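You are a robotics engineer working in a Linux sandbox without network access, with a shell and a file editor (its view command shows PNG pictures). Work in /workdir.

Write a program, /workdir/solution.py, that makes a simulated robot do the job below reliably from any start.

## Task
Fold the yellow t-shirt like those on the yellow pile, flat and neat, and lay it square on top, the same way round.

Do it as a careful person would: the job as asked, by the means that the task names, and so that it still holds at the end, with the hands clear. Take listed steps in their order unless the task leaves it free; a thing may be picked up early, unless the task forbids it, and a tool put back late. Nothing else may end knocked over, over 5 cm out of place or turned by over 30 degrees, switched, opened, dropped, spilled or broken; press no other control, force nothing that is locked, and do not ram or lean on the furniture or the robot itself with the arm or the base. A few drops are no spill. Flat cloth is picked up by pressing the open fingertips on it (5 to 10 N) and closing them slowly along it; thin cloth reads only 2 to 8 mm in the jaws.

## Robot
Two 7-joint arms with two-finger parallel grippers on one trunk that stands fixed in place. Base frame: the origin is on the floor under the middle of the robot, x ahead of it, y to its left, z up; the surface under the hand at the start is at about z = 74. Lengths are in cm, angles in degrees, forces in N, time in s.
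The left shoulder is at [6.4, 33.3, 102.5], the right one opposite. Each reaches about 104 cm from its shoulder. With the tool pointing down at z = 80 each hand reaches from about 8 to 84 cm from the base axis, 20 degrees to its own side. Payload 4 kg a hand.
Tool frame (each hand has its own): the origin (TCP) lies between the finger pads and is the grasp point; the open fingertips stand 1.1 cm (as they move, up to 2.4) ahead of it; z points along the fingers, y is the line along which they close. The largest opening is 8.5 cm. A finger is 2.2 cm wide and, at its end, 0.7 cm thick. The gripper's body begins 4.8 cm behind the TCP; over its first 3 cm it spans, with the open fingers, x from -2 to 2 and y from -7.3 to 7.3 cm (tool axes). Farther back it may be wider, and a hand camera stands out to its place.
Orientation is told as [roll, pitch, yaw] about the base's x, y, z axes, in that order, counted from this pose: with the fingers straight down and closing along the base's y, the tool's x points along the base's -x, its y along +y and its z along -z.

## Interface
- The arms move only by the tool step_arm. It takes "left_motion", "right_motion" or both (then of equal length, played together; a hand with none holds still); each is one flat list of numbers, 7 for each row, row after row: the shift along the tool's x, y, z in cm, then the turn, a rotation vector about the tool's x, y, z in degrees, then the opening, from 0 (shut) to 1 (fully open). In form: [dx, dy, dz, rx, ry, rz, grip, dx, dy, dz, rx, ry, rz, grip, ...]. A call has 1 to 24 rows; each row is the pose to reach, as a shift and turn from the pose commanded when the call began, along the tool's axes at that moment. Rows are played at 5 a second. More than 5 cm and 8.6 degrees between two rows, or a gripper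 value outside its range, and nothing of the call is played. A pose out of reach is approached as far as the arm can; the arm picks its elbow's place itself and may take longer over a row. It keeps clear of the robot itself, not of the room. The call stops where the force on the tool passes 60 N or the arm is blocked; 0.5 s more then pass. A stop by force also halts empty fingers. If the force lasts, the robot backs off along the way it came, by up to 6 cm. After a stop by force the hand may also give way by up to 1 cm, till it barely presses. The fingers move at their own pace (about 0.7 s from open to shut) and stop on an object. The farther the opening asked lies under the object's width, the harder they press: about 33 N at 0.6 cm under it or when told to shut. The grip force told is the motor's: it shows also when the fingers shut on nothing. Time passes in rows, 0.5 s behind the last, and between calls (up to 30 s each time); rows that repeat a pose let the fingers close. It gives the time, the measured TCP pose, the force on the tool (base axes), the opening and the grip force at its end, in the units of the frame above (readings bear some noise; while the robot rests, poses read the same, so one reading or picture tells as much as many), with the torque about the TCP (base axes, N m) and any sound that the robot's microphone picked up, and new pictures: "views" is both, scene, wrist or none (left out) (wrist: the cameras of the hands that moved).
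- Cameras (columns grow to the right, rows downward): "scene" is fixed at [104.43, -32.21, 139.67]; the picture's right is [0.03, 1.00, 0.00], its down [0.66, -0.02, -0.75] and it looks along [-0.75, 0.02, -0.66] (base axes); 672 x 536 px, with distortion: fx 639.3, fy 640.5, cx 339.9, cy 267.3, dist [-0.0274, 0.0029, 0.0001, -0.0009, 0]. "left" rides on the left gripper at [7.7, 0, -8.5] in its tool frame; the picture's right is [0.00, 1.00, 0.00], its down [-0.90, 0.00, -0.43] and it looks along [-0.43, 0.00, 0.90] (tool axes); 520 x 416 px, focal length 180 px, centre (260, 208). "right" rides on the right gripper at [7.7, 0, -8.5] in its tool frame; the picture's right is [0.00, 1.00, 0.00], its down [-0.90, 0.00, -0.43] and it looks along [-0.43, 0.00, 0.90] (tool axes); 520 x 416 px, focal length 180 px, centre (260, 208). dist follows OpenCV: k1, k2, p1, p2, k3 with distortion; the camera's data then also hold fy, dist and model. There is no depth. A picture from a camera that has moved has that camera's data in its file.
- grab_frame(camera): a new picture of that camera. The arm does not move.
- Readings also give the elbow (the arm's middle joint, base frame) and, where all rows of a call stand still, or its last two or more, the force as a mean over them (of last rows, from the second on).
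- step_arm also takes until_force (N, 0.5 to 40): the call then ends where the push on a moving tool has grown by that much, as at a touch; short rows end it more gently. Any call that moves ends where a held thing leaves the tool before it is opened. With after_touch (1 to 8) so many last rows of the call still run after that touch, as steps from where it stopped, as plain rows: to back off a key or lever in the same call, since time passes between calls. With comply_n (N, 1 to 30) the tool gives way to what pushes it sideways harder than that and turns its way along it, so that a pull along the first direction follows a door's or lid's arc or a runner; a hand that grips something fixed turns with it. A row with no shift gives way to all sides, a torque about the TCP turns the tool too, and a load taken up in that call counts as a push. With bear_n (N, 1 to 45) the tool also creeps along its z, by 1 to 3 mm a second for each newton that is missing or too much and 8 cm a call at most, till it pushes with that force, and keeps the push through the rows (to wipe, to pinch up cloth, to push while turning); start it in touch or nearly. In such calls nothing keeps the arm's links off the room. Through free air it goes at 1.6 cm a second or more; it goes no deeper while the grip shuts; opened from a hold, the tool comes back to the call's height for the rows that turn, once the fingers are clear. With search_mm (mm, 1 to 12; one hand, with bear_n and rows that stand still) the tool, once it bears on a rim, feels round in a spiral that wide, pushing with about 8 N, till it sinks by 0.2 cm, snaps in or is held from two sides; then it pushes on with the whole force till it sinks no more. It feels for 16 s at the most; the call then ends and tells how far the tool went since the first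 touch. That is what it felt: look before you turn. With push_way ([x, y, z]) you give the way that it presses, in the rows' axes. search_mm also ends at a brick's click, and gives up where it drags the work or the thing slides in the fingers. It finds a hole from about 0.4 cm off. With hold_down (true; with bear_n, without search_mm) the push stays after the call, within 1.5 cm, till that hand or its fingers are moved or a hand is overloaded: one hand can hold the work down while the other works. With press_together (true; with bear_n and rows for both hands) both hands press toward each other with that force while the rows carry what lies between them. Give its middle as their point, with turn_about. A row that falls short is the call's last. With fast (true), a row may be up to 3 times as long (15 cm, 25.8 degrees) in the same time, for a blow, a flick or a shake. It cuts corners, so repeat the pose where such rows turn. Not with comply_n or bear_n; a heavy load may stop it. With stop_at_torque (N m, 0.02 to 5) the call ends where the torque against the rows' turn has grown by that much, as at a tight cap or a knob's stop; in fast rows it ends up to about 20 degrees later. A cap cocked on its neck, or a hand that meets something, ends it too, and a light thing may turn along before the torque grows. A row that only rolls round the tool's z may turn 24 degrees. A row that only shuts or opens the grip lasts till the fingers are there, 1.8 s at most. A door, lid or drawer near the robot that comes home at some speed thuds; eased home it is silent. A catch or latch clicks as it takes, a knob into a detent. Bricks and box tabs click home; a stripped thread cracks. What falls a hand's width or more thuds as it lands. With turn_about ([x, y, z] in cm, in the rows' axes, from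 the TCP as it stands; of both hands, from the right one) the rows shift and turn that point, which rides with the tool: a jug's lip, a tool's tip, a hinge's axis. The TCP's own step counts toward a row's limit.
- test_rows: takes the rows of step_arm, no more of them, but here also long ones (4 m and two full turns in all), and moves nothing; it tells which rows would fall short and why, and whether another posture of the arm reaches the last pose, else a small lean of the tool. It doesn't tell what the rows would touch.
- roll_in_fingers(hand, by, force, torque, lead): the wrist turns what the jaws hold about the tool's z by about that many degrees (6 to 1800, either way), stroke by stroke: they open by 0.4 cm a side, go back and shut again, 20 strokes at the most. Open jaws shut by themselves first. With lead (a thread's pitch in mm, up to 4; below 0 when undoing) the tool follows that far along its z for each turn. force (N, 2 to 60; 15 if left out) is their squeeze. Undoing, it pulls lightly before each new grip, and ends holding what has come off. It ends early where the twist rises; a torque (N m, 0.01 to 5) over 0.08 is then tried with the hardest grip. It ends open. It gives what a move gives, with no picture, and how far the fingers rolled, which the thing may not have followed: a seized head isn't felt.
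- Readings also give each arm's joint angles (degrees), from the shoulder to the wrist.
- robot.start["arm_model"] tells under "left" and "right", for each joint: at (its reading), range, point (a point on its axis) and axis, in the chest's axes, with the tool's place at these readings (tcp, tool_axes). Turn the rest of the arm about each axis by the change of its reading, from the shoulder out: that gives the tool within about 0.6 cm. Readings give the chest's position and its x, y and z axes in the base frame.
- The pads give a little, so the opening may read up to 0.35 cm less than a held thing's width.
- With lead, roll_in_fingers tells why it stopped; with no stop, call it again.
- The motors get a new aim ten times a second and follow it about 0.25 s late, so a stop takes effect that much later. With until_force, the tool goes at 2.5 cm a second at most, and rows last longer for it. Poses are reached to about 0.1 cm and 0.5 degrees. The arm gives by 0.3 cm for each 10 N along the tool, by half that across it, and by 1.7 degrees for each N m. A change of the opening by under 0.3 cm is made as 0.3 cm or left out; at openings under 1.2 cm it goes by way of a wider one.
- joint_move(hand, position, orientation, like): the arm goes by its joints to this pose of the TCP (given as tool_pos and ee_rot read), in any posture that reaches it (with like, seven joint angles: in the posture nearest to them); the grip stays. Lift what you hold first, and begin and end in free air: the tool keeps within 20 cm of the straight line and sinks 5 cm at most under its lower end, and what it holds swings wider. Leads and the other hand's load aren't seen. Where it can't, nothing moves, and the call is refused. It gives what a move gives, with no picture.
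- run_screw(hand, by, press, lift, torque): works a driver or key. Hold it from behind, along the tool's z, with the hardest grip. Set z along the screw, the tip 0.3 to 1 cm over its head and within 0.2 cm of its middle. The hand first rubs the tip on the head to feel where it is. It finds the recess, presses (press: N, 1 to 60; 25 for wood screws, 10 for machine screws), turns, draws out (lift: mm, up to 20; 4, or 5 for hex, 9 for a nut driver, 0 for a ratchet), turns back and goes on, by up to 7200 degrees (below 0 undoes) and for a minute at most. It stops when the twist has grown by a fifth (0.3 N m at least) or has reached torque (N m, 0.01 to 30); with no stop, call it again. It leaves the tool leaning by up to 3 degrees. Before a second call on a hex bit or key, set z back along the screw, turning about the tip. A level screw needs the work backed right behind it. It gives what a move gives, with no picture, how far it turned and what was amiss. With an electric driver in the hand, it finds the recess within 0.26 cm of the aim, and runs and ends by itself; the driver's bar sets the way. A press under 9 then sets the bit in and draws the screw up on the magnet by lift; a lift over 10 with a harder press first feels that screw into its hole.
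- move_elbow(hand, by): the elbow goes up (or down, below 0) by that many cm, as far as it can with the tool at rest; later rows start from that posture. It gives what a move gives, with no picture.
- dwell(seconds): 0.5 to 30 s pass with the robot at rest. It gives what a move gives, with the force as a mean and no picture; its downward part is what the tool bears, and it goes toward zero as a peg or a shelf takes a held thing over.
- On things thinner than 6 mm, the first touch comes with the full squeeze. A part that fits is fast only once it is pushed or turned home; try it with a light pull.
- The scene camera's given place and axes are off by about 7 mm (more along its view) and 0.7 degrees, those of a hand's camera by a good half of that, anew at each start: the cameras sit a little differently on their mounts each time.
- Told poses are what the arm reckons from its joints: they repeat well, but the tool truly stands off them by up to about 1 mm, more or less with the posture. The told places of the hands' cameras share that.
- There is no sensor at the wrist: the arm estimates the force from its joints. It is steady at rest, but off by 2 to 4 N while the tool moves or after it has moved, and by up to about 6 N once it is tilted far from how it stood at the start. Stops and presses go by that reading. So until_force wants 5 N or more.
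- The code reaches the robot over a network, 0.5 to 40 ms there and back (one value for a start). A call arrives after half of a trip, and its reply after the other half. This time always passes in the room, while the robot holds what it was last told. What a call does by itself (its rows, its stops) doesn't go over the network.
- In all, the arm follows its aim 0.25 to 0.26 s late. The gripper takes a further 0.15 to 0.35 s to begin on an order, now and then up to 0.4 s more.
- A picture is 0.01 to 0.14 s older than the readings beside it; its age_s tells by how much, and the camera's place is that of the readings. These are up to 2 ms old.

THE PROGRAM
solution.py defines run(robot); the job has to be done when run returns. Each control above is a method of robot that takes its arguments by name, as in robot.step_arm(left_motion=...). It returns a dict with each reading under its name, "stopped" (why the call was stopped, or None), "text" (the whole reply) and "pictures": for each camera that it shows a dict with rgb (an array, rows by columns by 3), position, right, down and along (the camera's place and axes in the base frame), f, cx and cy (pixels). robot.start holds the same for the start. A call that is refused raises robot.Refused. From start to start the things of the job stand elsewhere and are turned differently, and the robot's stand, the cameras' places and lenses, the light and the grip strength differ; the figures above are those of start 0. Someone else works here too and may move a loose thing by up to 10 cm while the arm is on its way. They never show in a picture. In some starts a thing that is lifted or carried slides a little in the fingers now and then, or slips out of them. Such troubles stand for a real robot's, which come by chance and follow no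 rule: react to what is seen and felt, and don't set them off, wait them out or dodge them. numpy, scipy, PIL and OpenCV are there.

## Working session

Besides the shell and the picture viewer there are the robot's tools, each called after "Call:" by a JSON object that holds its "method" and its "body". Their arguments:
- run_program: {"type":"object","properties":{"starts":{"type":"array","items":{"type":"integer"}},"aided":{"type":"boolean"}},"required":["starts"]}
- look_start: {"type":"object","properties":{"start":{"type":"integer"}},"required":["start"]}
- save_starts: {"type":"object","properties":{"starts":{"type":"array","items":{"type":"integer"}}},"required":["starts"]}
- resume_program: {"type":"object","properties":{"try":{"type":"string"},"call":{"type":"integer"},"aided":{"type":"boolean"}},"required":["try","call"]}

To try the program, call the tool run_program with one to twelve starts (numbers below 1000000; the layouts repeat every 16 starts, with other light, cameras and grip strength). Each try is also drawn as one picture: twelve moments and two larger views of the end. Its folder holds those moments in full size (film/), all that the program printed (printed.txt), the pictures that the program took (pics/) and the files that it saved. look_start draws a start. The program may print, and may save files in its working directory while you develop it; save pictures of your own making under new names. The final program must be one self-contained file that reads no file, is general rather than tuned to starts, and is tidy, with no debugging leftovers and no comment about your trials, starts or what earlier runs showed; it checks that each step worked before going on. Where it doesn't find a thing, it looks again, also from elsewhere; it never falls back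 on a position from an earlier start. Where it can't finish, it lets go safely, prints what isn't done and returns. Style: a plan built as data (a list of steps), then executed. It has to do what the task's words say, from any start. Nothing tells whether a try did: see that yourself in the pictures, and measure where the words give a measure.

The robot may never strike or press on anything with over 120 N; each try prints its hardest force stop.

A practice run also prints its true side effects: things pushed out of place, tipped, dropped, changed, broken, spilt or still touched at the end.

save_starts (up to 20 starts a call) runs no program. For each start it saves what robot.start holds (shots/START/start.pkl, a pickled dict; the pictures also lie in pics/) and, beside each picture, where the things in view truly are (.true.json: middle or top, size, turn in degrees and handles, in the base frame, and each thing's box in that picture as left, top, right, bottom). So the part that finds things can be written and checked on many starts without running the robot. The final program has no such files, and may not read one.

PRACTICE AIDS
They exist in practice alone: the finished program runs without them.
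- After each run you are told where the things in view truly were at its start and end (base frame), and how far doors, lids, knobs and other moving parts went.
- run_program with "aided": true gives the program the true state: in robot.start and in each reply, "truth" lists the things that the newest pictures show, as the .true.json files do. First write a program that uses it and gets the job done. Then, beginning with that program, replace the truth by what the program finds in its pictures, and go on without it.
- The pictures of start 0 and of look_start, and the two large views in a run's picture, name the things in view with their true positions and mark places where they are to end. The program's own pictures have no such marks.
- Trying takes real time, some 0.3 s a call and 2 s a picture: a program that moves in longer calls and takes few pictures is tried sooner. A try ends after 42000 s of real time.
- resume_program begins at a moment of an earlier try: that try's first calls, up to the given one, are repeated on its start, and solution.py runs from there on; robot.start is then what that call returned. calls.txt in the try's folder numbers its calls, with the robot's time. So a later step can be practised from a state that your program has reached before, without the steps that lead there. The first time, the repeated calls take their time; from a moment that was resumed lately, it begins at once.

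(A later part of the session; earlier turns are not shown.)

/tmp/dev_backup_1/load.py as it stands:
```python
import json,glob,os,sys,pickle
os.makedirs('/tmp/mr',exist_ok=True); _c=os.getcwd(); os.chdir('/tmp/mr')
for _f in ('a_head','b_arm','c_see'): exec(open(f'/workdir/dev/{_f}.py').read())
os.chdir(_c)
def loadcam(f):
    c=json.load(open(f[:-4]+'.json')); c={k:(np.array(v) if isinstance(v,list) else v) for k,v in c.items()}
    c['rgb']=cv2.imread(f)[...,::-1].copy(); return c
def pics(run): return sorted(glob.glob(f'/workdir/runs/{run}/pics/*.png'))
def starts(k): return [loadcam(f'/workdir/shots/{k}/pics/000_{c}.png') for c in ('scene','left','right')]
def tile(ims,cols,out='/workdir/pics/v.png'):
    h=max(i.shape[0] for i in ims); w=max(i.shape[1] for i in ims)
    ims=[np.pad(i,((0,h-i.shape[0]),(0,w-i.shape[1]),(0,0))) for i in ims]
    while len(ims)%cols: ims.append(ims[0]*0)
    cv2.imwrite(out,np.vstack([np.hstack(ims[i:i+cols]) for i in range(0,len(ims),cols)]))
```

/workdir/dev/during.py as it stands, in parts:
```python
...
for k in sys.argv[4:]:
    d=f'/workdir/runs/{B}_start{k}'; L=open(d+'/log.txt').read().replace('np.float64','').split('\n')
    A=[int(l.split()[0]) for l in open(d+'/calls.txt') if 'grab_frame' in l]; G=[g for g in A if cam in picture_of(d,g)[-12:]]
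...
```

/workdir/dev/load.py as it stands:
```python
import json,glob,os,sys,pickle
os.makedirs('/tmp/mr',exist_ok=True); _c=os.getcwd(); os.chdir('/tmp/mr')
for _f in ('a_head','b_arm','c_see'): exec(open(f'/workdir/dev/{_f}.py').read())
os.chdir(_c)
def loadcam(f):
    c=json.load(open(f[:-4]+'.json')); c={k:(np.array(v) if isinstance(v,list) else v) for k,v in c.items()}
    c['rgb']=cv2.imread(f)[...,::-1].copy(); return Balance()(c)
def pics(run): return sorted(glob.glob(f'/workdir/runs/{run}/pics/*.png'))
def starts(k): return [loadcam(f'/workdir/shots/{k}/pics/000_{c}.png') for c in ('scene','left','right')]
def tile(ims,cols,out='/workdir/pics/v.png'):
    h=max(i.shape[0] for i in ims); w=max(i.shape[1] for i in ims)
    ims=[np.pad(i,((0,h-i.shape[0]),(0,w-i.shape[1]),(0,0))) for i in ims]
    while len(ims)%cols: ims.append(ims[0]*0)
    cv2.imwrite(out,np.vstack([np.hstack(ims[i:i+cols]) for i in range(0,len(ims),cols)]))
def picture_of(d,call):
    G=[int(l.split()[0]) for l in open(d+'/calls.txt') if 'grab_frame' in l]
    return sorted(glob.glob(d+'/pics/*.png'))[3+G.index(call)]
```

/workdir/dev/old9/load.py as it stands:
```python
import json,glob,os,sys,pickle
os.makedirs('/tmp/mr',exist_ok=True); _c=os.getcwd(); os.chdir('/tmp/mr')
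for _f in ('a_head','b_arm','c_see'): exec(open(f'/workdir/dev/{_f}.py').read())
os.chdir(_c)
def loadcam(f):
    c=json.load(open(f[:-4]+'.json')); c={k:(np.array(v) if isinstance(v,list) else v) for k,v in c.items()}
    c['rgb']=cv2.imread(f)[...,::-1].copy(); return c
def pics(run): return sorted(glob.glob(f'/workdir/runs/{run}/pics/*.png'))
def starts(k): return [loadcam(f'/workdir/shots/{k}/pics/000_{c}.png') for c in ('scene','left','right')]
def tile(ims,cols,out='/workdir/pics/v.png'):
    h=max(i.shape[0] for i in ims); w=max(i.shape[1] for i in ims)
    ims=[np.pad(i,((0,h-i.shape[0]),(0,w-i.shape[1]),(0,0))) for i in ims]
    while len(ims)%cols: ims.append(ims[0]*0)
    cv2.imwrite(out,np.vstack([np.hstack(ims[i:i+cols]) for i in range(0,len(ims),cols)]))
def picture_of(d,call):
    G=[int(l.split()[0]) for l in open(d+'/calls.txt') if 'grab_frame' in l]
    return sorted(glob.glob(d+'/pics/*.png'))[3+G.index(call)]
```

View /workdir/pics/v.png

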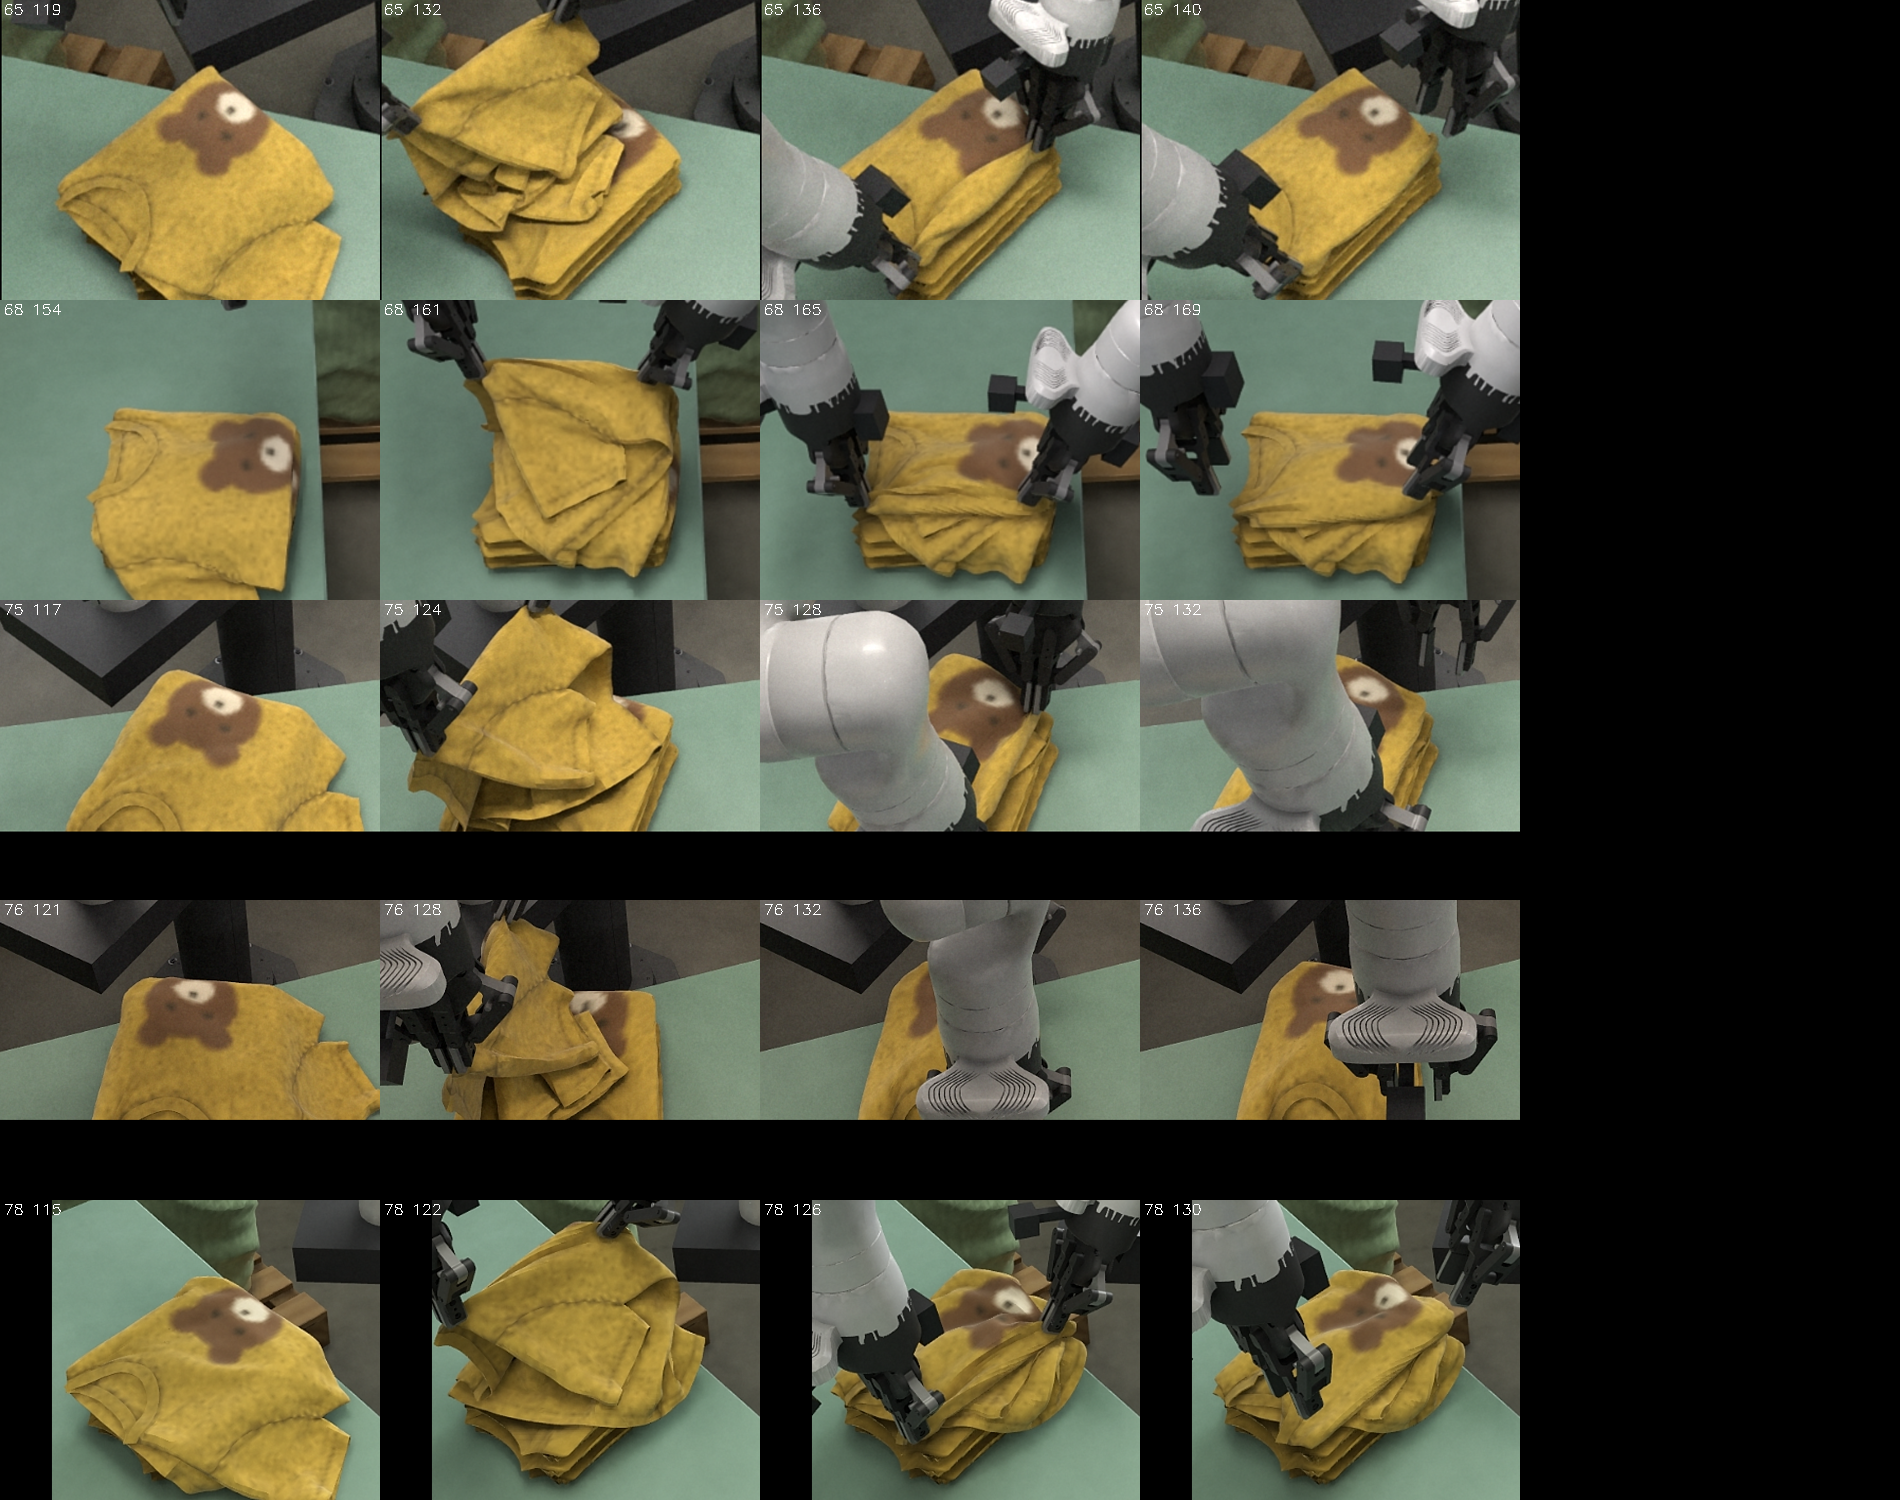

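```bash
cd /workdir; python3 dev/during.py 017 "fold the left" scene 69 70 71 72 77; for k in 65 68 69 70 71 72 75 76 77 78; do echo "--- $k"; awk '/== take the halved/{f=1} /== fold the left/{f=0} f' runs/017_start$k/log.txt | sed 's/np.float64//g' | grep -E "pinch|held at|HALVED|ON PILE|truth own" | sed 's/corners.*//' | cut -c1-200; grep -E "^\[[0-9]+\] t=\S+ pile" runs/017_start$k/log.txt | sed 's/np.float64//g' | tail -8 | head -6| cut -c1-220; done
```

```text
--- 65
[96] t=199.9 HALVED near 21.4 far [42.9, 43.2, 43.4, 42.0] sides [16.1, 16.7] crooked 0.05 wrinkles 0.04 print 89 collar 0.25
   truth own [[-14.4, 42.6, 1.3], [14.8, 39.8, 0.2], [19.4, 32.9, 0.1], [-17.7, 32.0, 0.1]] neck [[0.5, 42.1, 0.7]] 
   pinch left at [56.9, -33.8, 75.3] head -20 lean 40 shift 0.0 touch (-0.3, 1.5) F 1.0 6.2 width 0.41 t=214.6
   pinch right at [73.7, -40.1, 74.7] head -20 lean 11 shift 0.0 touch (-0.12, 1.2) F -0.7 4.8 width 0.68 t=214.6
   held at [[7.4, 23.5], [7.6, 41.5]] middle 32.7
[116] t=230.2 ON PILE x [-17.8, 8.9] y [-11.9, 11.8] half [9.5, 11.8] print off 1.1 0.5 collar 1.1 area 98 wrinkles 0.03 overlap [0.0, 0.0]
   truth own [[-10.2, 9.4, 0.6], [-0.1, 8.7, 6.9], [-6.1, 1.1, 6.9], [-19.1, 1.6, 1.0]] neck [[0.9, 9.9, 7.2]] 
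[11] t=19.1 pile [43.3, -72.0] -54.3 expected [43.3, -71.5] size [18.2, 22.4] misfit 0.2 top 6.16 truth [([42.7, -72.1, 79.2], -55.0), ([42.7, -73.5, 77.1], -54.0), ([42.7, -72.6, 75.0], -56.0)]
[83] t=176.0 pile [43.2, -72.0] -54.0 expected [43.3, -72.0] size [18.2, 22.4] misfit 0.13 top 6.16 truth [([42.7, -72.1, 79.2], -55.0), ([42.7, -73.5, 77.1], -54.0), ([42.7, -72.6, 75.0], -56.0)]
[93] t=198.7 pile [36.6, -53.5] -73.9 expected [37.9, -54.0] size [18.2, 22.4] misfit 0.16 top 6.16 truth [([36.3, -53.6, 79.2], -75.0), ([36.6, -54.2, 77.1], -73.0), ([37.0, -54.5, 75.0], -75.0)]
[144] t=269.1 pile [36.5, -53.4] -73.2 expected [36.6, -53.5] size [18.2, 22.4] misfit 0.47 top 6.16 truth [([35.9, -53.9, 79.2], -74.0), ([36.2, -54.4, 77.1], -73.0), ([36.7, -54.7, 75.0], -74.0)]
[166] t=299.9 pile [36.5, -53.6] -72.9 expected [36.6, -53.5] size [18.2, 22.4] misfit 0.42 top 6.16 truth [([35.9, -53.9, 79.2], -74.0), ([36.2, -54.4, 77.1], -73.0), ([36.7, -54.7, 75.0], -74.0)]
[181] t=327.2 pile [44.0, -71.2] -51.0 expected [43.3, -71.9] size [18.2, 22.4] misfit 0.51 top 6.16 truth [([42.7, -71.4, 79.2], -52.0), ([42.8, -72.3, 77.1], -51.0), ([42.9, -71.8, 75.0], -52.0)]
--- 68
[133] t=293.1 HALVED near 21.6 far [40.1, 43.1, 43.1, 42.6] sides [15.1, 17.7] crooked 0.07 wrinkles 0.08 print 88 collar 0.5
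   truth own [[-12.1, 40.0, 0.2], [15.7, 41.2, 0.3], [23.7, 33.1, 1.2], [-17.3, 31.2, 0.1]] neck [[0.7, 42.2, 0.7]] 
   pinch left at [69.2, -37.5, 75.4] head -28 lean 50 shift 0.8 touch (-0.18, 1.3) F -1.3 4.3 width 0.44 t=307.2
   pinch right at [87.7, -38.5, 74.9] head -4 lean 18 shift 0.1 touch (-0.23, 2.9) F 0.2 5.7 width 0.47 t=307.2
   held at [[6.8, 23.8], [7.9, 42.0]] middle 32.7
[151] t=320.9 ON PILE x [-16.6, 8.7] y [-11.3, 11.2] half [9.4, 11.6] print off 0.8 0.3 collar 1.3 area 93 wrinkles 0.03 overlap [0.0, 0.0]
   truth own [[-10.1, 4.8, 3.0], [-2.7, 7.2, 6.4], [-4.6, 0.9, 6.3], [-19.6, -0.7, 0.1]] neck [[1.0, 9.7, 7.0]] 
[11] t=19.1 pile [44.9, -80.9] -37.5 expected [45.3, -80.6] size [17.9, 22.0] misfit 0.21 top 6.19 truth [([45.0, -80.5, 79.2], -38.0), ([46.2, -81.0, 77.1], -37.0), ([46.0, -80.3, 75.0], -40.0)]
[109] t=240.0 pile [44.9, -80.9] -37.7 expected [44.9, -80.9] size [17.9, 22.0] misfit 0.12 top 6.19 truth [([45.0, -80.5, 79.2], -38.0), ([46.2, -81.0, 77.1], -37.0), ([46.0, -80.3, 75.0], -40.0)]
[121] t=271.6 pile [58.4, -60.8] -48.9 expected [58.3, -59.8] size [17.9, 22.0] misfit 0.1 top 6.19 truth [([58.4, -60.4, 79.2], -49.0), ([59.0, -61.3, 77.1], -48.0), ([58.6, -61.0, 75.0], -49.0)]
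[130] t=290.8 pile [47.8, -49.7] -49.7 expected [48.0, -50.0] size [17.9, 22.0] misfit 0.11 top 6.19 truth [([47.8, -49.2, 79.2], -50.0), ([48.4, -50.1, 77.1], -49.0), ([48.4, -50.2, 75.0], -50.0)]
[171] t=345.3 pile [48.1, -49.2] -50.8 expected [47.8, -49.7] size [17.9, 22.0] misfit 0.54 top 6.19 truth [([47.8, -49.3, 79.2], -50.0), ([48.3, -50.2, 77.1], -49.0), ([48.3, -50.2, 75.0], -50.0)]
[192] t=377.4 pile [48.0, -49.2] -50.8 expected [47.8, -49.7] size [17.9, 22.0] misfit 0.58 top 6.19 truth [([47.8, -49.3, 79.2], -50.0), ([48.3, -50.2, 77.1], -49.0), ([48.3, -50.2, 75.0], -50.0)]
--- 69
[111] t=240.5 HALVED near 21.1 far [42.5, 42.6, 43.3, 41.2] sides [15.4, 16.9] crooked 0.04 wrinkles 0.05 print 91 collar -0.25
   truth own [[-14.5, 41.8, 1.3], [15.5, 39.9, 0.2], [13.5, 36.6, 1.8], [-17.2, 34.3, 2.4]] neck [[-0.1, 42.1, 0.8]] 
   pinch left at [61.6, -34.4, 75.3] head -70 lean 40 shift 1.4 touch (-0.22, 4.5) F 1.4 7.1 width 0.35 t=254.5
   pinch right at [78.4, -39.9, 74.6] head -20 lean 4 shift 0.0 touch (-0.12, 2.0) F -0.5 5.1 width 0.35 t=254.5
   held at [[6.9, 24.1], [7.0, 40.6]] middle 32.5
[129] t=268.4 ON PILE x [-16.6, 9.7] y [-10.6, 12.1] half [9.4, 11.7] print off 0.1 1.7 collar 2.4 area 96 wrinkles 0.15 overlap [0.0, 0.0]
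   truth own [[-10.9, 11.5, 2.9], [-2.1, 7.4, 6.4], [-4.0, 1.4, 6.3], [-19.4, 4.8, 0.6]] neck [[2.3, 10.5, 6.8]] 
[11] t=18.8 pile [41.2, -68.8] -17.0 expected [41.4, -68.7] size [18.0, 22.3] misfit 0.22 top 6.24 truth [([41.3, -68.4, 79.2], -18.0), ([41.8, -69.2, 77.1], -17.0), ([41.4, -68.5, 75.0], -19.0)]
[97] t=213.1 pile [41.3, -68.8] -16.9 expected [41.2, -68.8] size [18.0, 22.3] misfit 0.11 top 6.24 truth [([41.3, -68.4, 79.2], -18.0), ([41.8, -69.2, 77.1], -17.0), ([41.4, -68.5, 75.0], -19.0)]
[108] t=238.4 pile [46.6, -52.4] -40.1 expected [46.4, -52.3] size [18.0, 22.3] misfit 0.12 top 6.24 truth [([46.6, -51.9, 79.2], -41.0), ([47.6, -52.8, 77.1], -40.0), ([47.2, -52.5, 75.0], -40.0)]
[154] t=301.9 pile [46.7, -53.7] -36.2 expected [46.6, -52.4] size [18.0, 22.3] misfit 0.32 top 6.24 truth [([46.2, -52.9, 79.2], -35.0), ([47.4, -53.5, 77.1], -34.0), ([46.9, -53.2, 75.0], -34.0)]
[175] t=336.1 pile [46.7, -53.7] -36.0 expected [46.6, -52.4] size [18.0, 22.3] misfit 0.41 top 6.24 truth [([46.2, -52.9, 79.2], -35.0), ([47.4, -53.5, 77.1], -34.0), ([46.9, -53.2, 75.0], -34.0)]
[189] t=364.6 pile [40.3, -67.3] -23.2 expected [41.3, -68.7] size [18.0, 22.3] misfit 0.44 top 6.24 truth [([40.2, -67.9, 79.2], -21.0), ([40.8, -68.8, 77.1], -20.0), ([40.3, -68.3, 75.0], -20.0)]
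--- 70
[94] t=200.3 HALVED near 20.2 far [39.0, 41.3, 43.4, 40.4] sides [15.3, 17.8] crooked 0.08 wrinkles 0.21 print 91 collar 1.25
   truth own [[-14.7, 38.0, 1.1], [15.1, 39.2, 0.2], [23.2, 32.3, 0.1], [-16.0, 32.5, 0.1]] neck [[3.6, 42.7, 0.2]] 
   pinch left at [59.9, -28.3, 75.1] head -51 lean 30 shift 0.8 touch (-0.19, 2.2) F 0.2 5.1 width 0.27 t=210.6
   pinch right at [74.0, -36.2, 74.6] head -30 lean -2 shift 0.1 touch (-0.18, 1.2) F 1.6 6.2 width 0.63 t=210.6
   held at [[7.0, 22.7], [8.7, 38.4]] middle 32.0
[112] t=223.8 ON PILE x [-16.1, 10.7] y [-12.2, 11.6] half [9.5, 11.7] print off 0.5 0.5 collar 2.0 area 91 wrinkles 0.13 overlap [0.0, 0.0]
   truth own [[-10.7, 6.4, 0.2], [1.8, 8.9, 6.7], [-3.1, 3.2, 6.6], [-16.9, -0.2, 0.1]] neck [[3.0, 10.8, 6.4]] 
[11] t=18.9 pile [52.1, -60.5] -33.6 expected [52.0, -60.5] size [18.1, 22.2] misfit 0.21 top 6.14 truth [([51.9, -60.5, 79.2], -34.0), ([53.1, -61.0, 77.1], -33.0), ([52.9, -60.2, 75.0], -36.0)]
[82] t=178.9 pile [52.0, -60.7] -33.8 expected [52.1, -60.5] size [18.1, 22.2] misfit 0.1 top 6.14 truth [([51.9, -60.5, 79.2], -34.0), ([53.1, -61.0, 77.1], -33.0), ([52.9, -60.2, 75.0], -36.0)]
[91] t=198.8 pile [41.4, -49.9] -43.3 expected [42.0, -50.0] size [18.1, 22.2] misfit 0.16 top 6.14 truth [([41.3, -49.8, 79.2], -44.0), ([42.2, -50.7, 77.1], -43.0), ([42.4, -50.6, 75.0], -46.0)]
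[132] t=250.3 pile [41.2, -51.2] -41.1 expected [41.4, -49.9] size [18.1, 22.2] misfit 0.62 top 6.14 truth [([40.8, -51.3, 79.2], -35.0), ([42.0, -51.7, 77.1], -34.0), ([42.5, -51.5, 75.0], -37.0)]
[153] t=281.8 pile [40.9, -51.1] -42.1 expected [41.4, -49.9] size [18.1, 22.2] misfit 0.66 top 6.14 truth [([40.8, -51.3, 79.2], -35.0), ([42.0, -51.7, 77.1], -34.0), ([42.5, -51.5, 75.0], -37.0)]
[167] t=305.6 pile [51.4, -59.9] -35.8 expected [52.1, -60.3] size [18.1, 22.2] misfit 0.84 top 6.14 truth [([51.0, -61.4, 79.2], -33.0), ([51.6, -61.6, 77.1], -28.0), ([51.6, -60.7, 75.0], -30.0)]
--- 71
[133] t=292.6 HALVED near 22.2 far [43.5, 44.1, 44.6, 42.7] sides [15.5, 20.3] crooked 0.07 wrinkles 0.07 print 84 collar 0.5
   truth own [[-16.4, 42.4, 0.8], [14.0, 41.7, 0.2], [20.1, 30.9, 0.1], [-18.0, 33.5, 0.1]] neck [[0.6, 42.2, 0.7]] 
   pinch left at [63.9, -34.1, 75.3] head -30 lean 40 shift 0.4 touch (-0.18, 2.9) F 0.8 5.1 width 0.27 t=306.0
   pinch right at [80.5, -39.7, 74.7] head -19 lean 10 shift 0.1 touch (-0.08, 2.0) F -0.2 5.5 width 0.68 t=306.0
   held at [[7.1, 24.3], [7.9, 41.7]] middle 33.4
[151] t=318.6 ON PILE x [-16.9, 9.0] y [-11.2, 11.3] half [9.3, 11.5] print off 1.0 0.8 collar 1.8 area 83 wrinkles 0.19 overlap [0.0, 0.0]
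   truth own [[-11.0, 9.6, 0.2], [2.0, 9.7, 6.8], [-5.1, -0.2, 6.5], [-19.6, 2.0, 0.8]] neck [[1.3, 9.6, 7.2]] 
[11] t=17.2 pile [42.0, -70.8] -60.9 expected [42.5, -70.5] size [17.6, 21.7] misfit 0.19 top 6.2 truth [([41.8, -70.6, 79.2], -62.0), ([41.8, -71.8, 77.1], -61.0), ([42.1, -70.8, 75.0], -63.0)]
[110] t=249.7 pile [41.7, -70.9] -61.1 expected [42.0, -70.8] size [17.6, 21.7] misfit 0.12 top 6.2 truth [([41.8, -70.6, 79.2], -62.0), ([41.8, -71.8, 77.1], -61.0), ([42.1, -70.8, 75.0], -63.0)]
[121] t=273.2 pile [52.6, -61.8] -59.5 expected [52.5, -61.6] size [17.6, 21.7] misfit 0.13 top 6.2 truth [([52.5, -61.7, 79.2], -60.0), ([52.6, -62.8, 77.1], -59.0), ([52.5, -62.3, 75.0], -61.0)]
[130] t=291.2 pile [45.4, -49.4] -60.9 expected [46.1, -49.9] size [17.6, 21.7] misfit 0.12 top 6.2 truth [([45.4, -49.3, 79.2], -62.0), ([45.6, -50.4, 77.1], -61.0), ([45.8, -50.4, 75.0], -62.0)]
[171] t=341.4 pile [45.6, -50.2] -58.9 expected [45.4, -49.4] size [17.6, 21.7] misfit 0.26 top 6.2 truth [([45.3, -49.6, 79.2], -61.0), ([45.4, -50.6, 77.1], -60.0), ([45.7, -50.7, 75.0], -61.0)]
[191] t=370.9 pile [45.4, -50.1] -59.6 expected [45.4, -49.4] size [17.6, 21.7] misfit 0.36 top 6.2 truth [([45.3, -49.6, 79.2], -61.0), ([45.4, -50.6, 77.1], -60.0), ([45.7, -50.7, 75.0], -61.0)]
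--- 72
[94] t=199.4 HALVED near 21.5 far [42.5, 42.9, 42.5, 41.2] sides [16.0, 16.4] crooked 0.06 wrinkles 0.02 print 86 collar -0.5
   truth own [[-15.7, 42.3, 0.2], [13.0, 40.3, 0.2], [21.6, 32.9, 0.1], [-18.4, 32.6, 0.1]] neck [[-0.7, 42.9, 0.7]] 
   pinch left at [58.9, 18.4, 75.2] head -50 lean 36 shift 0.6 touch (0.62, -0.3) F -3.0 1.1 width 0.18 t=208.6
   pinch right at [75.1, 10.5, 74.9] head 22 lean 19 shift 1.6 touch (0.39, -0.9) F 0.2 0.0 width 0.41 t=208.6
   pinch left at [59.3, 18.1, 75.2] head -50 lean 36 shift 0.6 touch (-0.21, 0.3) F -0.9 7.6 width 0.22 t=220.3
   pinch left at [59.7, 17.9, 75.2] head -50 lean 36 shift 0.6 touch (-0.23, 1.8) F 0.2 9.0 width 0.48 t=228.4
   held at [[6.9, 24.8], [5.1, 40.3]] middle 32.7
[123] t=244.6 ON PILE x [-16.5, 11.0] y [-11.0, 11.0] half [9.3, 11.5] print off 2.1 1.1 collar 1.1 area 92 wrinkles 0.02 overlap [0.0, 0.0]
   truth own [[-9.4, 6.4, 0.9], [3.4, 6.8, 7.4], [1.3, 2.6, 6.4], [-19.5, 0.1, 0.8]] neck [[1.3, 10.6, 6.7]] 
[10] t=21.5 pile [70.0, -21.6] -0.8 expected [70.0, -21.6] size [17.7, 21.8] misfit 0.19 top 6.22 truth [([70.5, -21.8, 79.2], -1.0), ([71.6, -22.0, 77.1], 0.0), ([70.9, -21.7, 75.0], -3.0)]
[21] t=52.0 pile [68.3, -33.2] -3.4 expected [68.2, -33.8] size [17.7, 21.8] misfit 0.13 top 6.22 truth [([68.7, -33.5, 79.2], -4.0), ([69.7, -33.9, 77.1], -3.0), ([69.1, -32.8, 75.0], -4.0)]
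[80] t=173.7 pile [68.3, -33.3] -3.4 expected [68.3, -33.2] size [17.7, 21.8] misfit 0.12 top 6.22 truth [([68.7, -33.5, 79.2], -4.0), ([69.7, -33.9, 77.1], -3.0), ([69.1, -32.8, 75.0], -4.0)]
[91] t=197.8 pile [66.5, -21.8] 0.3 expected [66.3, -22.0] size [17.7, 21.8] misfit 0.11 top 6.22 truth [([66.9, -22.0, 79.2], 0.0), ([68.1, -22.0, 77.1], 1.0), ([67.6, -22.0, 75.0], 0.0)]
[148] t=283.1 pile [67.0, -22.3] 2.5 expected [66.5, -21.8] size [17.7, 21.8] misfit 0.68 top 6.22 truth [([67.0, -22.2, 79.2], 0.0), ([68.2, -22.1, 77.1], 1.0), ([67.6, -22.1, 75.0], 0.0)]
[169] t=314.9 pile [67.0, -22.2] 3.3 expected [66.5, -21.8] size [17.7, 21.8] misfit 0.74 top 6.22 truth [([67.0, -22.2, 79.2], 0.0), ([68.2, -22.1, 77.1], 1.0), ([67.6, -22.1, 75.0], 0.0)]
--- 75
[96] t=198.5 HALVED near 21.3 far [41.7, 42.5, 42.3, 40.5] sides [15.5, 16.5] crooked 0.06 wrinkles 0.02 print 84 collar -0.25
   truth own [[-16.1, 41.8, 0.7], [13.2, 40.5, 0.2], [19.0, 31.8, 0.1], [-16.2, 33.1, 0.3]] neck [[-0.1, 42.7, 0.4]] 
   pinch left at [57.8, -29.5, 75.1] head -40 lean 30 shift 0.3 touch (-0.24, 1.4) F -0.2 4.8 width 0.33 t=208.8
   pinch right at [72.9, -37.9, 74.6] head -30 lean -2 shift 0.0 touch (-0.15, 0.9) F -0.1 4.8 width 0.47 t=208.8
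   held at [[7.1, 23.6], [7.0, 40.8]] middle 32.6
[114] t=222.0 ON PILE x [-17.5, 9.1] y [-10.9, 11.6] half [9.3, 11.5] print off 0.7 1.2 collar 1.7 area 93 wrinkles 0.03 overlap [0.0, 0.0]
   truth own [[-11.8, 9.5, 0.2], [2.5, 8.5, 7.3], [-5.2, 0.6, 7.1], [-19.6, 4.0, 1.0]] neck [[1.4, 11.1, 7.1]] 
[11] t=18.4 pile [42.5, -67.9] -73.4 expected [42.6, -67.5] size [17.6, 21.8] misfit 0.2 top 6.21 truth [([42.5, -68.3, 79.2], -74.0), ([42.8, -68.9, 77.1], -73.0), ([43.1, -68.1, 75.0], -75.0)]
[84] t=177.4 pile [42.6, -67.9] -73.6 expected [42.5, -67.9] size [17.6, 21.8] misfit 0.11 top 6.21 truth [([42.5, -68.3, 79.2], -74.0), ([42.8, -68.9, 77.1], -73.0), ([43.1, -68.1, 75.0], -75.0)]
[93] t=196.5 pile [39.2, -51.0] -72.8 expected [40.0, -52.0] size [17.6, 21.8] misfit 0.15 top 6.21 truth [([39.3, -51.3, 79.2], -73.0), ([39.7, -51.8, 77.1], -72.0), ([40.2, -51.9, 75.0], -75.0)]
[134] t=245.8 pile [38.5, -51.5] -71.9 expected [39.2, -51.0] size [17.6, 21.8] misfit 0.29 top 6.21 truth [([38.6, -51.6, 79.2], -73.0), ([38.9, -52.1, 77.1], -71.0), ([39.4, -52.2, 75.0], -75.0)]
[155] t=275.2 pile [38.3, -51.7] -71.2 expected [39.2, -51.0] size [17.6, 21.8] misfit 0.42 top 6.21 truth [([38.6, -51.6, 79.2], -73.0), ([38.9, -52.1, 77.1], -71.0), ([39.4, -52.2, 75.0], -75.0)]
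[169] t=301.4 pile [43.3, -66.8] -70.3 expected [42.5, -67.9] size [17.6, 21.8] misfit 0.47 top 6.21 truth [([42.2, -67.5, 79.2], -70.0), ([42.5, -68.0, 77.1], -69.0), ([43.0, -67.4, 75.0], -71.0)]
--- 76
[95] t=186.8 HALVED near 21.2 far [43.4, 43.2, 42.9, 41.5] sides [16.7, 16.6] crooked 0.06 wrinkles 0.06 print 90 collar -0.25
   truth own [[-12.1, 41.5, 1.1], [13.8, 39.6, 0.9], [18.5, 31.9, 0.1], [-20.3, 31.7, 0.1]] neck [[-1.0, 42.1, 0.8]] 
   pinch left at [59.2, -40.1, 75.3] head -34 lean 40 shift 0.5 touch (-0.22, 0.1) F -1.0 3.6 width 0.21 t=201.3
   pinch right at [76.3, -44.9, 74.7] head -16 lean 10 shift 0.0 touch (-0.19, 2.0) F -1.0 4.3 width 0.52 t=201.3
   pinch left at [59.7, -40.2, 75.3] head -34 lean 40 shift 0.5 touch (-0.26, 1.5) F 0.4 4.5 width 0.31 t=207.9
   held at [[7.0, 23.9], [7.1, 41.0]] middle 32.6
[118] t=225.8 ON PILE x [-17.7, 9.6] y [-11.9, 11.9] half [9.5, 11.8] print off 1.2 0.5 collar 1.7 area 96 wrinkles 0.07 overlap [0.0, 0.0]
   truth own [[-9.6, 9.9, 1.8], [1.6, 8.3, 6.8], [-4.5, 1.4, 6.3], [-19.7, 2.1, 1.1]] neck [[0.9, 10.6, 7.0]] 
[11] t=19.1 pile [50.0, -71.2] -49.5 expected [50.0, -71.2] size [18.1, 22.4] misfit 0.21 top 6.19 truth [([49.7, -71.1, 79.2], -50.0), ([50.0, -72.2, 77.1], -49.0), ([49.8, -71.5, 75.0], -52.0)]
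[83] t=165.9 pile [50.0, -71.2] -49.3 expected [50.0, -71.2] size [18.1, 22.4] misfit 0.13 top 6.19 truth [([49.7, -71.1, 79.2], -50.0), ([50.0, -72.2, 77.1], -49.0), ([49.8, -71.5, 75.0], -52.0)]
[92] t=185.4 pile [41.3, -55.9] -61.5 expected [42.0, -56.0] size [18.1, 22.4] misfit 0.1 top 6.19 truth [([41.2, -55.8, 79.2], -62.0), ([41.2, -56.9, 77.1], -61.0), ([41.8, -56.9, 75.0], -62.0)]
[138] t=250.2 pile [41.1, -56.0] -60.2 expected [41.3, -55.9] size [18.1, 22.4] misfit 0.42 top 6.19 truth [([41.1, -55.9, 79.2], -62.0), ([41.2, -56.9, 77.1], -61.0), ([41.8, -56.9, 75.0], -62.0)]
[158] t=278.3 pile [41.0, -56.1] -60.5 expected [41.3, -55.9] size [18.1, 22.4] misfit 0.45 top 6.19 truth [([41.1, -55.9, 79.2], -62.0), ([41.2, -56.9, 77.1], -61.0), ([41.8, -56.9, 75.0], -62.0)]
[171] t=300.9 pile [50.0, -70.6] -48.7 expected [49.9, -71.2] size [18.1, 22.4] misfit 0.37 top 6.19 truth [([49.6, -70.5, 79.2], -49.0), ([49.9, -71.4, 77.1], -48.0), ([50.0, -70.9, 75.0], -49.0)]
--- 77
[107] t=223.1 HALVED near 21.8 far [42.3, 44.1, 43.9, 42.8] sides [19.9, 17.1] crooked 0.07 wrinkles 0.03 print 88 collar -0.25
   truth own [[-13.1, 38.3, 0.1], [14.0, 41.8, 0.2], [19.0, 31.8, 0.1], [-21.3, 32.1, 2.7]] neck [[-0.4, 42.2, 0.7]] 
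   pinch left at [64.8, -23.7, 75.1] head -27 lean 30 shift 0.0 touch (-0.22, 0.2) F -0.7 4.1 width 0.3 t=237.3
   pinch right at [80.5, -31.9, 74.7] head -28 lean 8 shift 0.0 touch (-0.11, 1.4) F -0.3 4.5 width 0.55 t=237.3
   held at [[7.3, 24.1], [7.1, 41.7]] middle 32.9
[125] t=250.9 ON PILE x [-17.0, 9.3] y [-10.7, 12.1] half [9.6, 11.9] print off 1.4 0.8 collar 0.9 area 97 wrinkles 0.04 overlap [0.0, 0.0]
   truth own [[-9.8, 7.7, 1.0], [-0.5, 9.1, 6.5], [-5.9, 1.3, 6.3], [-18.9, 0.6, 1.3]] neck [[0.6, 9.9, 6.9]] 
[11] t=17.5 pile [47.0, -71.3] -40.2 expected [47.0, -71.3] size [18.4, 22.6] misfit 0.21 top 6.19 truth [([46.8, -70.9, 79.2], -41.0), ([47.9, -71.6, 77.1], -40.0), ([47.6, -70.9, 75.0], -42.0)]
[83] t=173.0 pile [47.0, -71.3] -40.5 expected [47.0, -71.3] size [18.4, 22.6] misfit 0.13 top 6.19 truth [([46.8, -70.9, 79.2], -41.0), ([47.9, -71.6, 77.1], -40.0), ([47.6, -70.9, 75.0], -42.0)]
[95] t=202.8 pile [58.3, -51.7] -38.6 expected [58.3, -50.9] size [18.4, 22.6] misfit 0.14 top 6.19 truth [([58.0, -51.3, 79.2], -39.0), ([59.3, -51.7, 77.1], -38.0), ([59.0, -51.4, 75.0], -39.0)]
[104] t=220.9 pile [50.2, -44.0] -40.6 expected [50.0, -44.0] size [18.4, 22.6] misfit 0.12 top 6.19 truth [([49.8, -43.6, 79.2], -41.0), ([51.0, -44.1, 77.1], -40.0), ([51.1, -44.3, 75.0], -41.0)]
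[145] t=270.7 pile [51.0, -44.7] -40.7 expected [50.2, -44.0] size [18.4, 22.6] misfit 0.3 top 6.19 truth [([49.8, -43.6, 79.2], -41.0), ([51.0, -44.1, 77.1], -40.0), ([51.1, -44.3, 75.0], -41.0)]
[166] t=302.4 pile [51.0, -44.7] -40.9 expected [50.2, -44.0] size [18.4, 22.6] misfit 0.33 top 6.19 truth [([49.8, -43.6, 79.2], -41.0), ([51.0, -44.1, 77.1], -40.0), ([51.1, -44.3, 75.0], -41.0)]
--- 78
[94] t=190.5 HALVED near 21.3 far [43.3, 43.3, 43.2, 41.6] sides [16.6, 16.8] crooked 0.09 wrinkles 0.08 print 90 collar 0.5
   truth own [[-15.1, 40.0, 0.2], [13.5, 40.1, 0.2], [21.3, 30.3, 0.1], [-13.7, 34.6, 4.3]] neck [[0.9, 42.0, 0.6]] 
   pinch left at [59.2, -26.1, 75.3] head -80 lean 40 shift 1.3 touch (-0.2, -0.4) F -1.1 3.3 width 0.4 t=200.0
   pinch right at [74.0, -35.5, 74.6] head -34 lean 0 shift 0.1 touch (-0.04, 1.7) F 1.1 4.6 width 0.48 t=200.0
   held at [[6.8, 24.2], [7.8, 40.7]] middle 32.6
[112] t=214.0 ON PILE x [-17.6, 9.9] y [-11.0, 11.6] half [9.5, 11.8] print off 0.5 0.8 collar 1.5 area 95 wrinkles 0.24 overlap [0.0, 0.0]
   truth own [[-8.9, 5.7, 0.2], [0.3, 8.5, 6.4], [-5.7, -0.7, 6.3], [-20.2, 2.2, 0.8]] neck [[1.7, 9.7, 6.8]] 
[11] t=18.4 pile [32.7, -79.0] -15.3 expected [33.1, -78.7] size [18.1, 22.5] misfit 0.2 top 6.21 truth [([32.3, -78.6, 79.2], -17.0), ([32.9, -79.3, 77.1], -15.0), ([32.5, -78.7, 75.0], -18.0)]
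[81] t=162.6 pile [32.8, -79.0] -14.9 expected [32.7, -79.0] size [18.1, 22.5] misfit 0.12 top 6.21 truth [([32.3, -78.6, 79.2], -17.0), ([32.9, -79.3, 77.1], -15.0), ([32.5, -78.7, 75.0], -18.0)]
[91] t=188.5 pile [45.9, -51.4] -36.5 expected [46.0, -52.0] size [18.1, 22.5] misfit 0.12 top 6.21 truth [([45.4, -51.2, 79.2], -38.0), ([46.6, -51.8, 77.1], -37.0), ([46.1, -51.4, 75.0], -38.0)]
[132] t=238.9 pile [45.6, -51.6] -37.3 expected [45.9, -51.4] size [18.1, 22.5] misfit 0.8 top 6.21 truth [([45.1, -51.7, 79.2], -37.0), ([46.2, -52.3, 77.1], -36.0), ([45.7, -52.0, 75.0], -37.0)]
[153] t=271.6 pile [45.6, -51.5] -37.1 expected [45.9, -51.4] size [18.1, 22.5] misfit 0.86 top 6.21 truth [([45.1, -51.7, 79.2], -37.0), ([46.2, -52.3, 77.1], -36.0), ([45.7, -52.0, 75.0], -37.0)]
[168] t=305.8 pile [33.8, -78.6] -12.7 expected [32.6, -79.0] size [18.1, 22.5] misfit 0.87 top 6.21 truth [([33.1, -78.7, 79.2], -13.0), ([33.7, -79.3, 77.1], -12.0), ([33.1, -78.5, 75.0], -11.0)]
```

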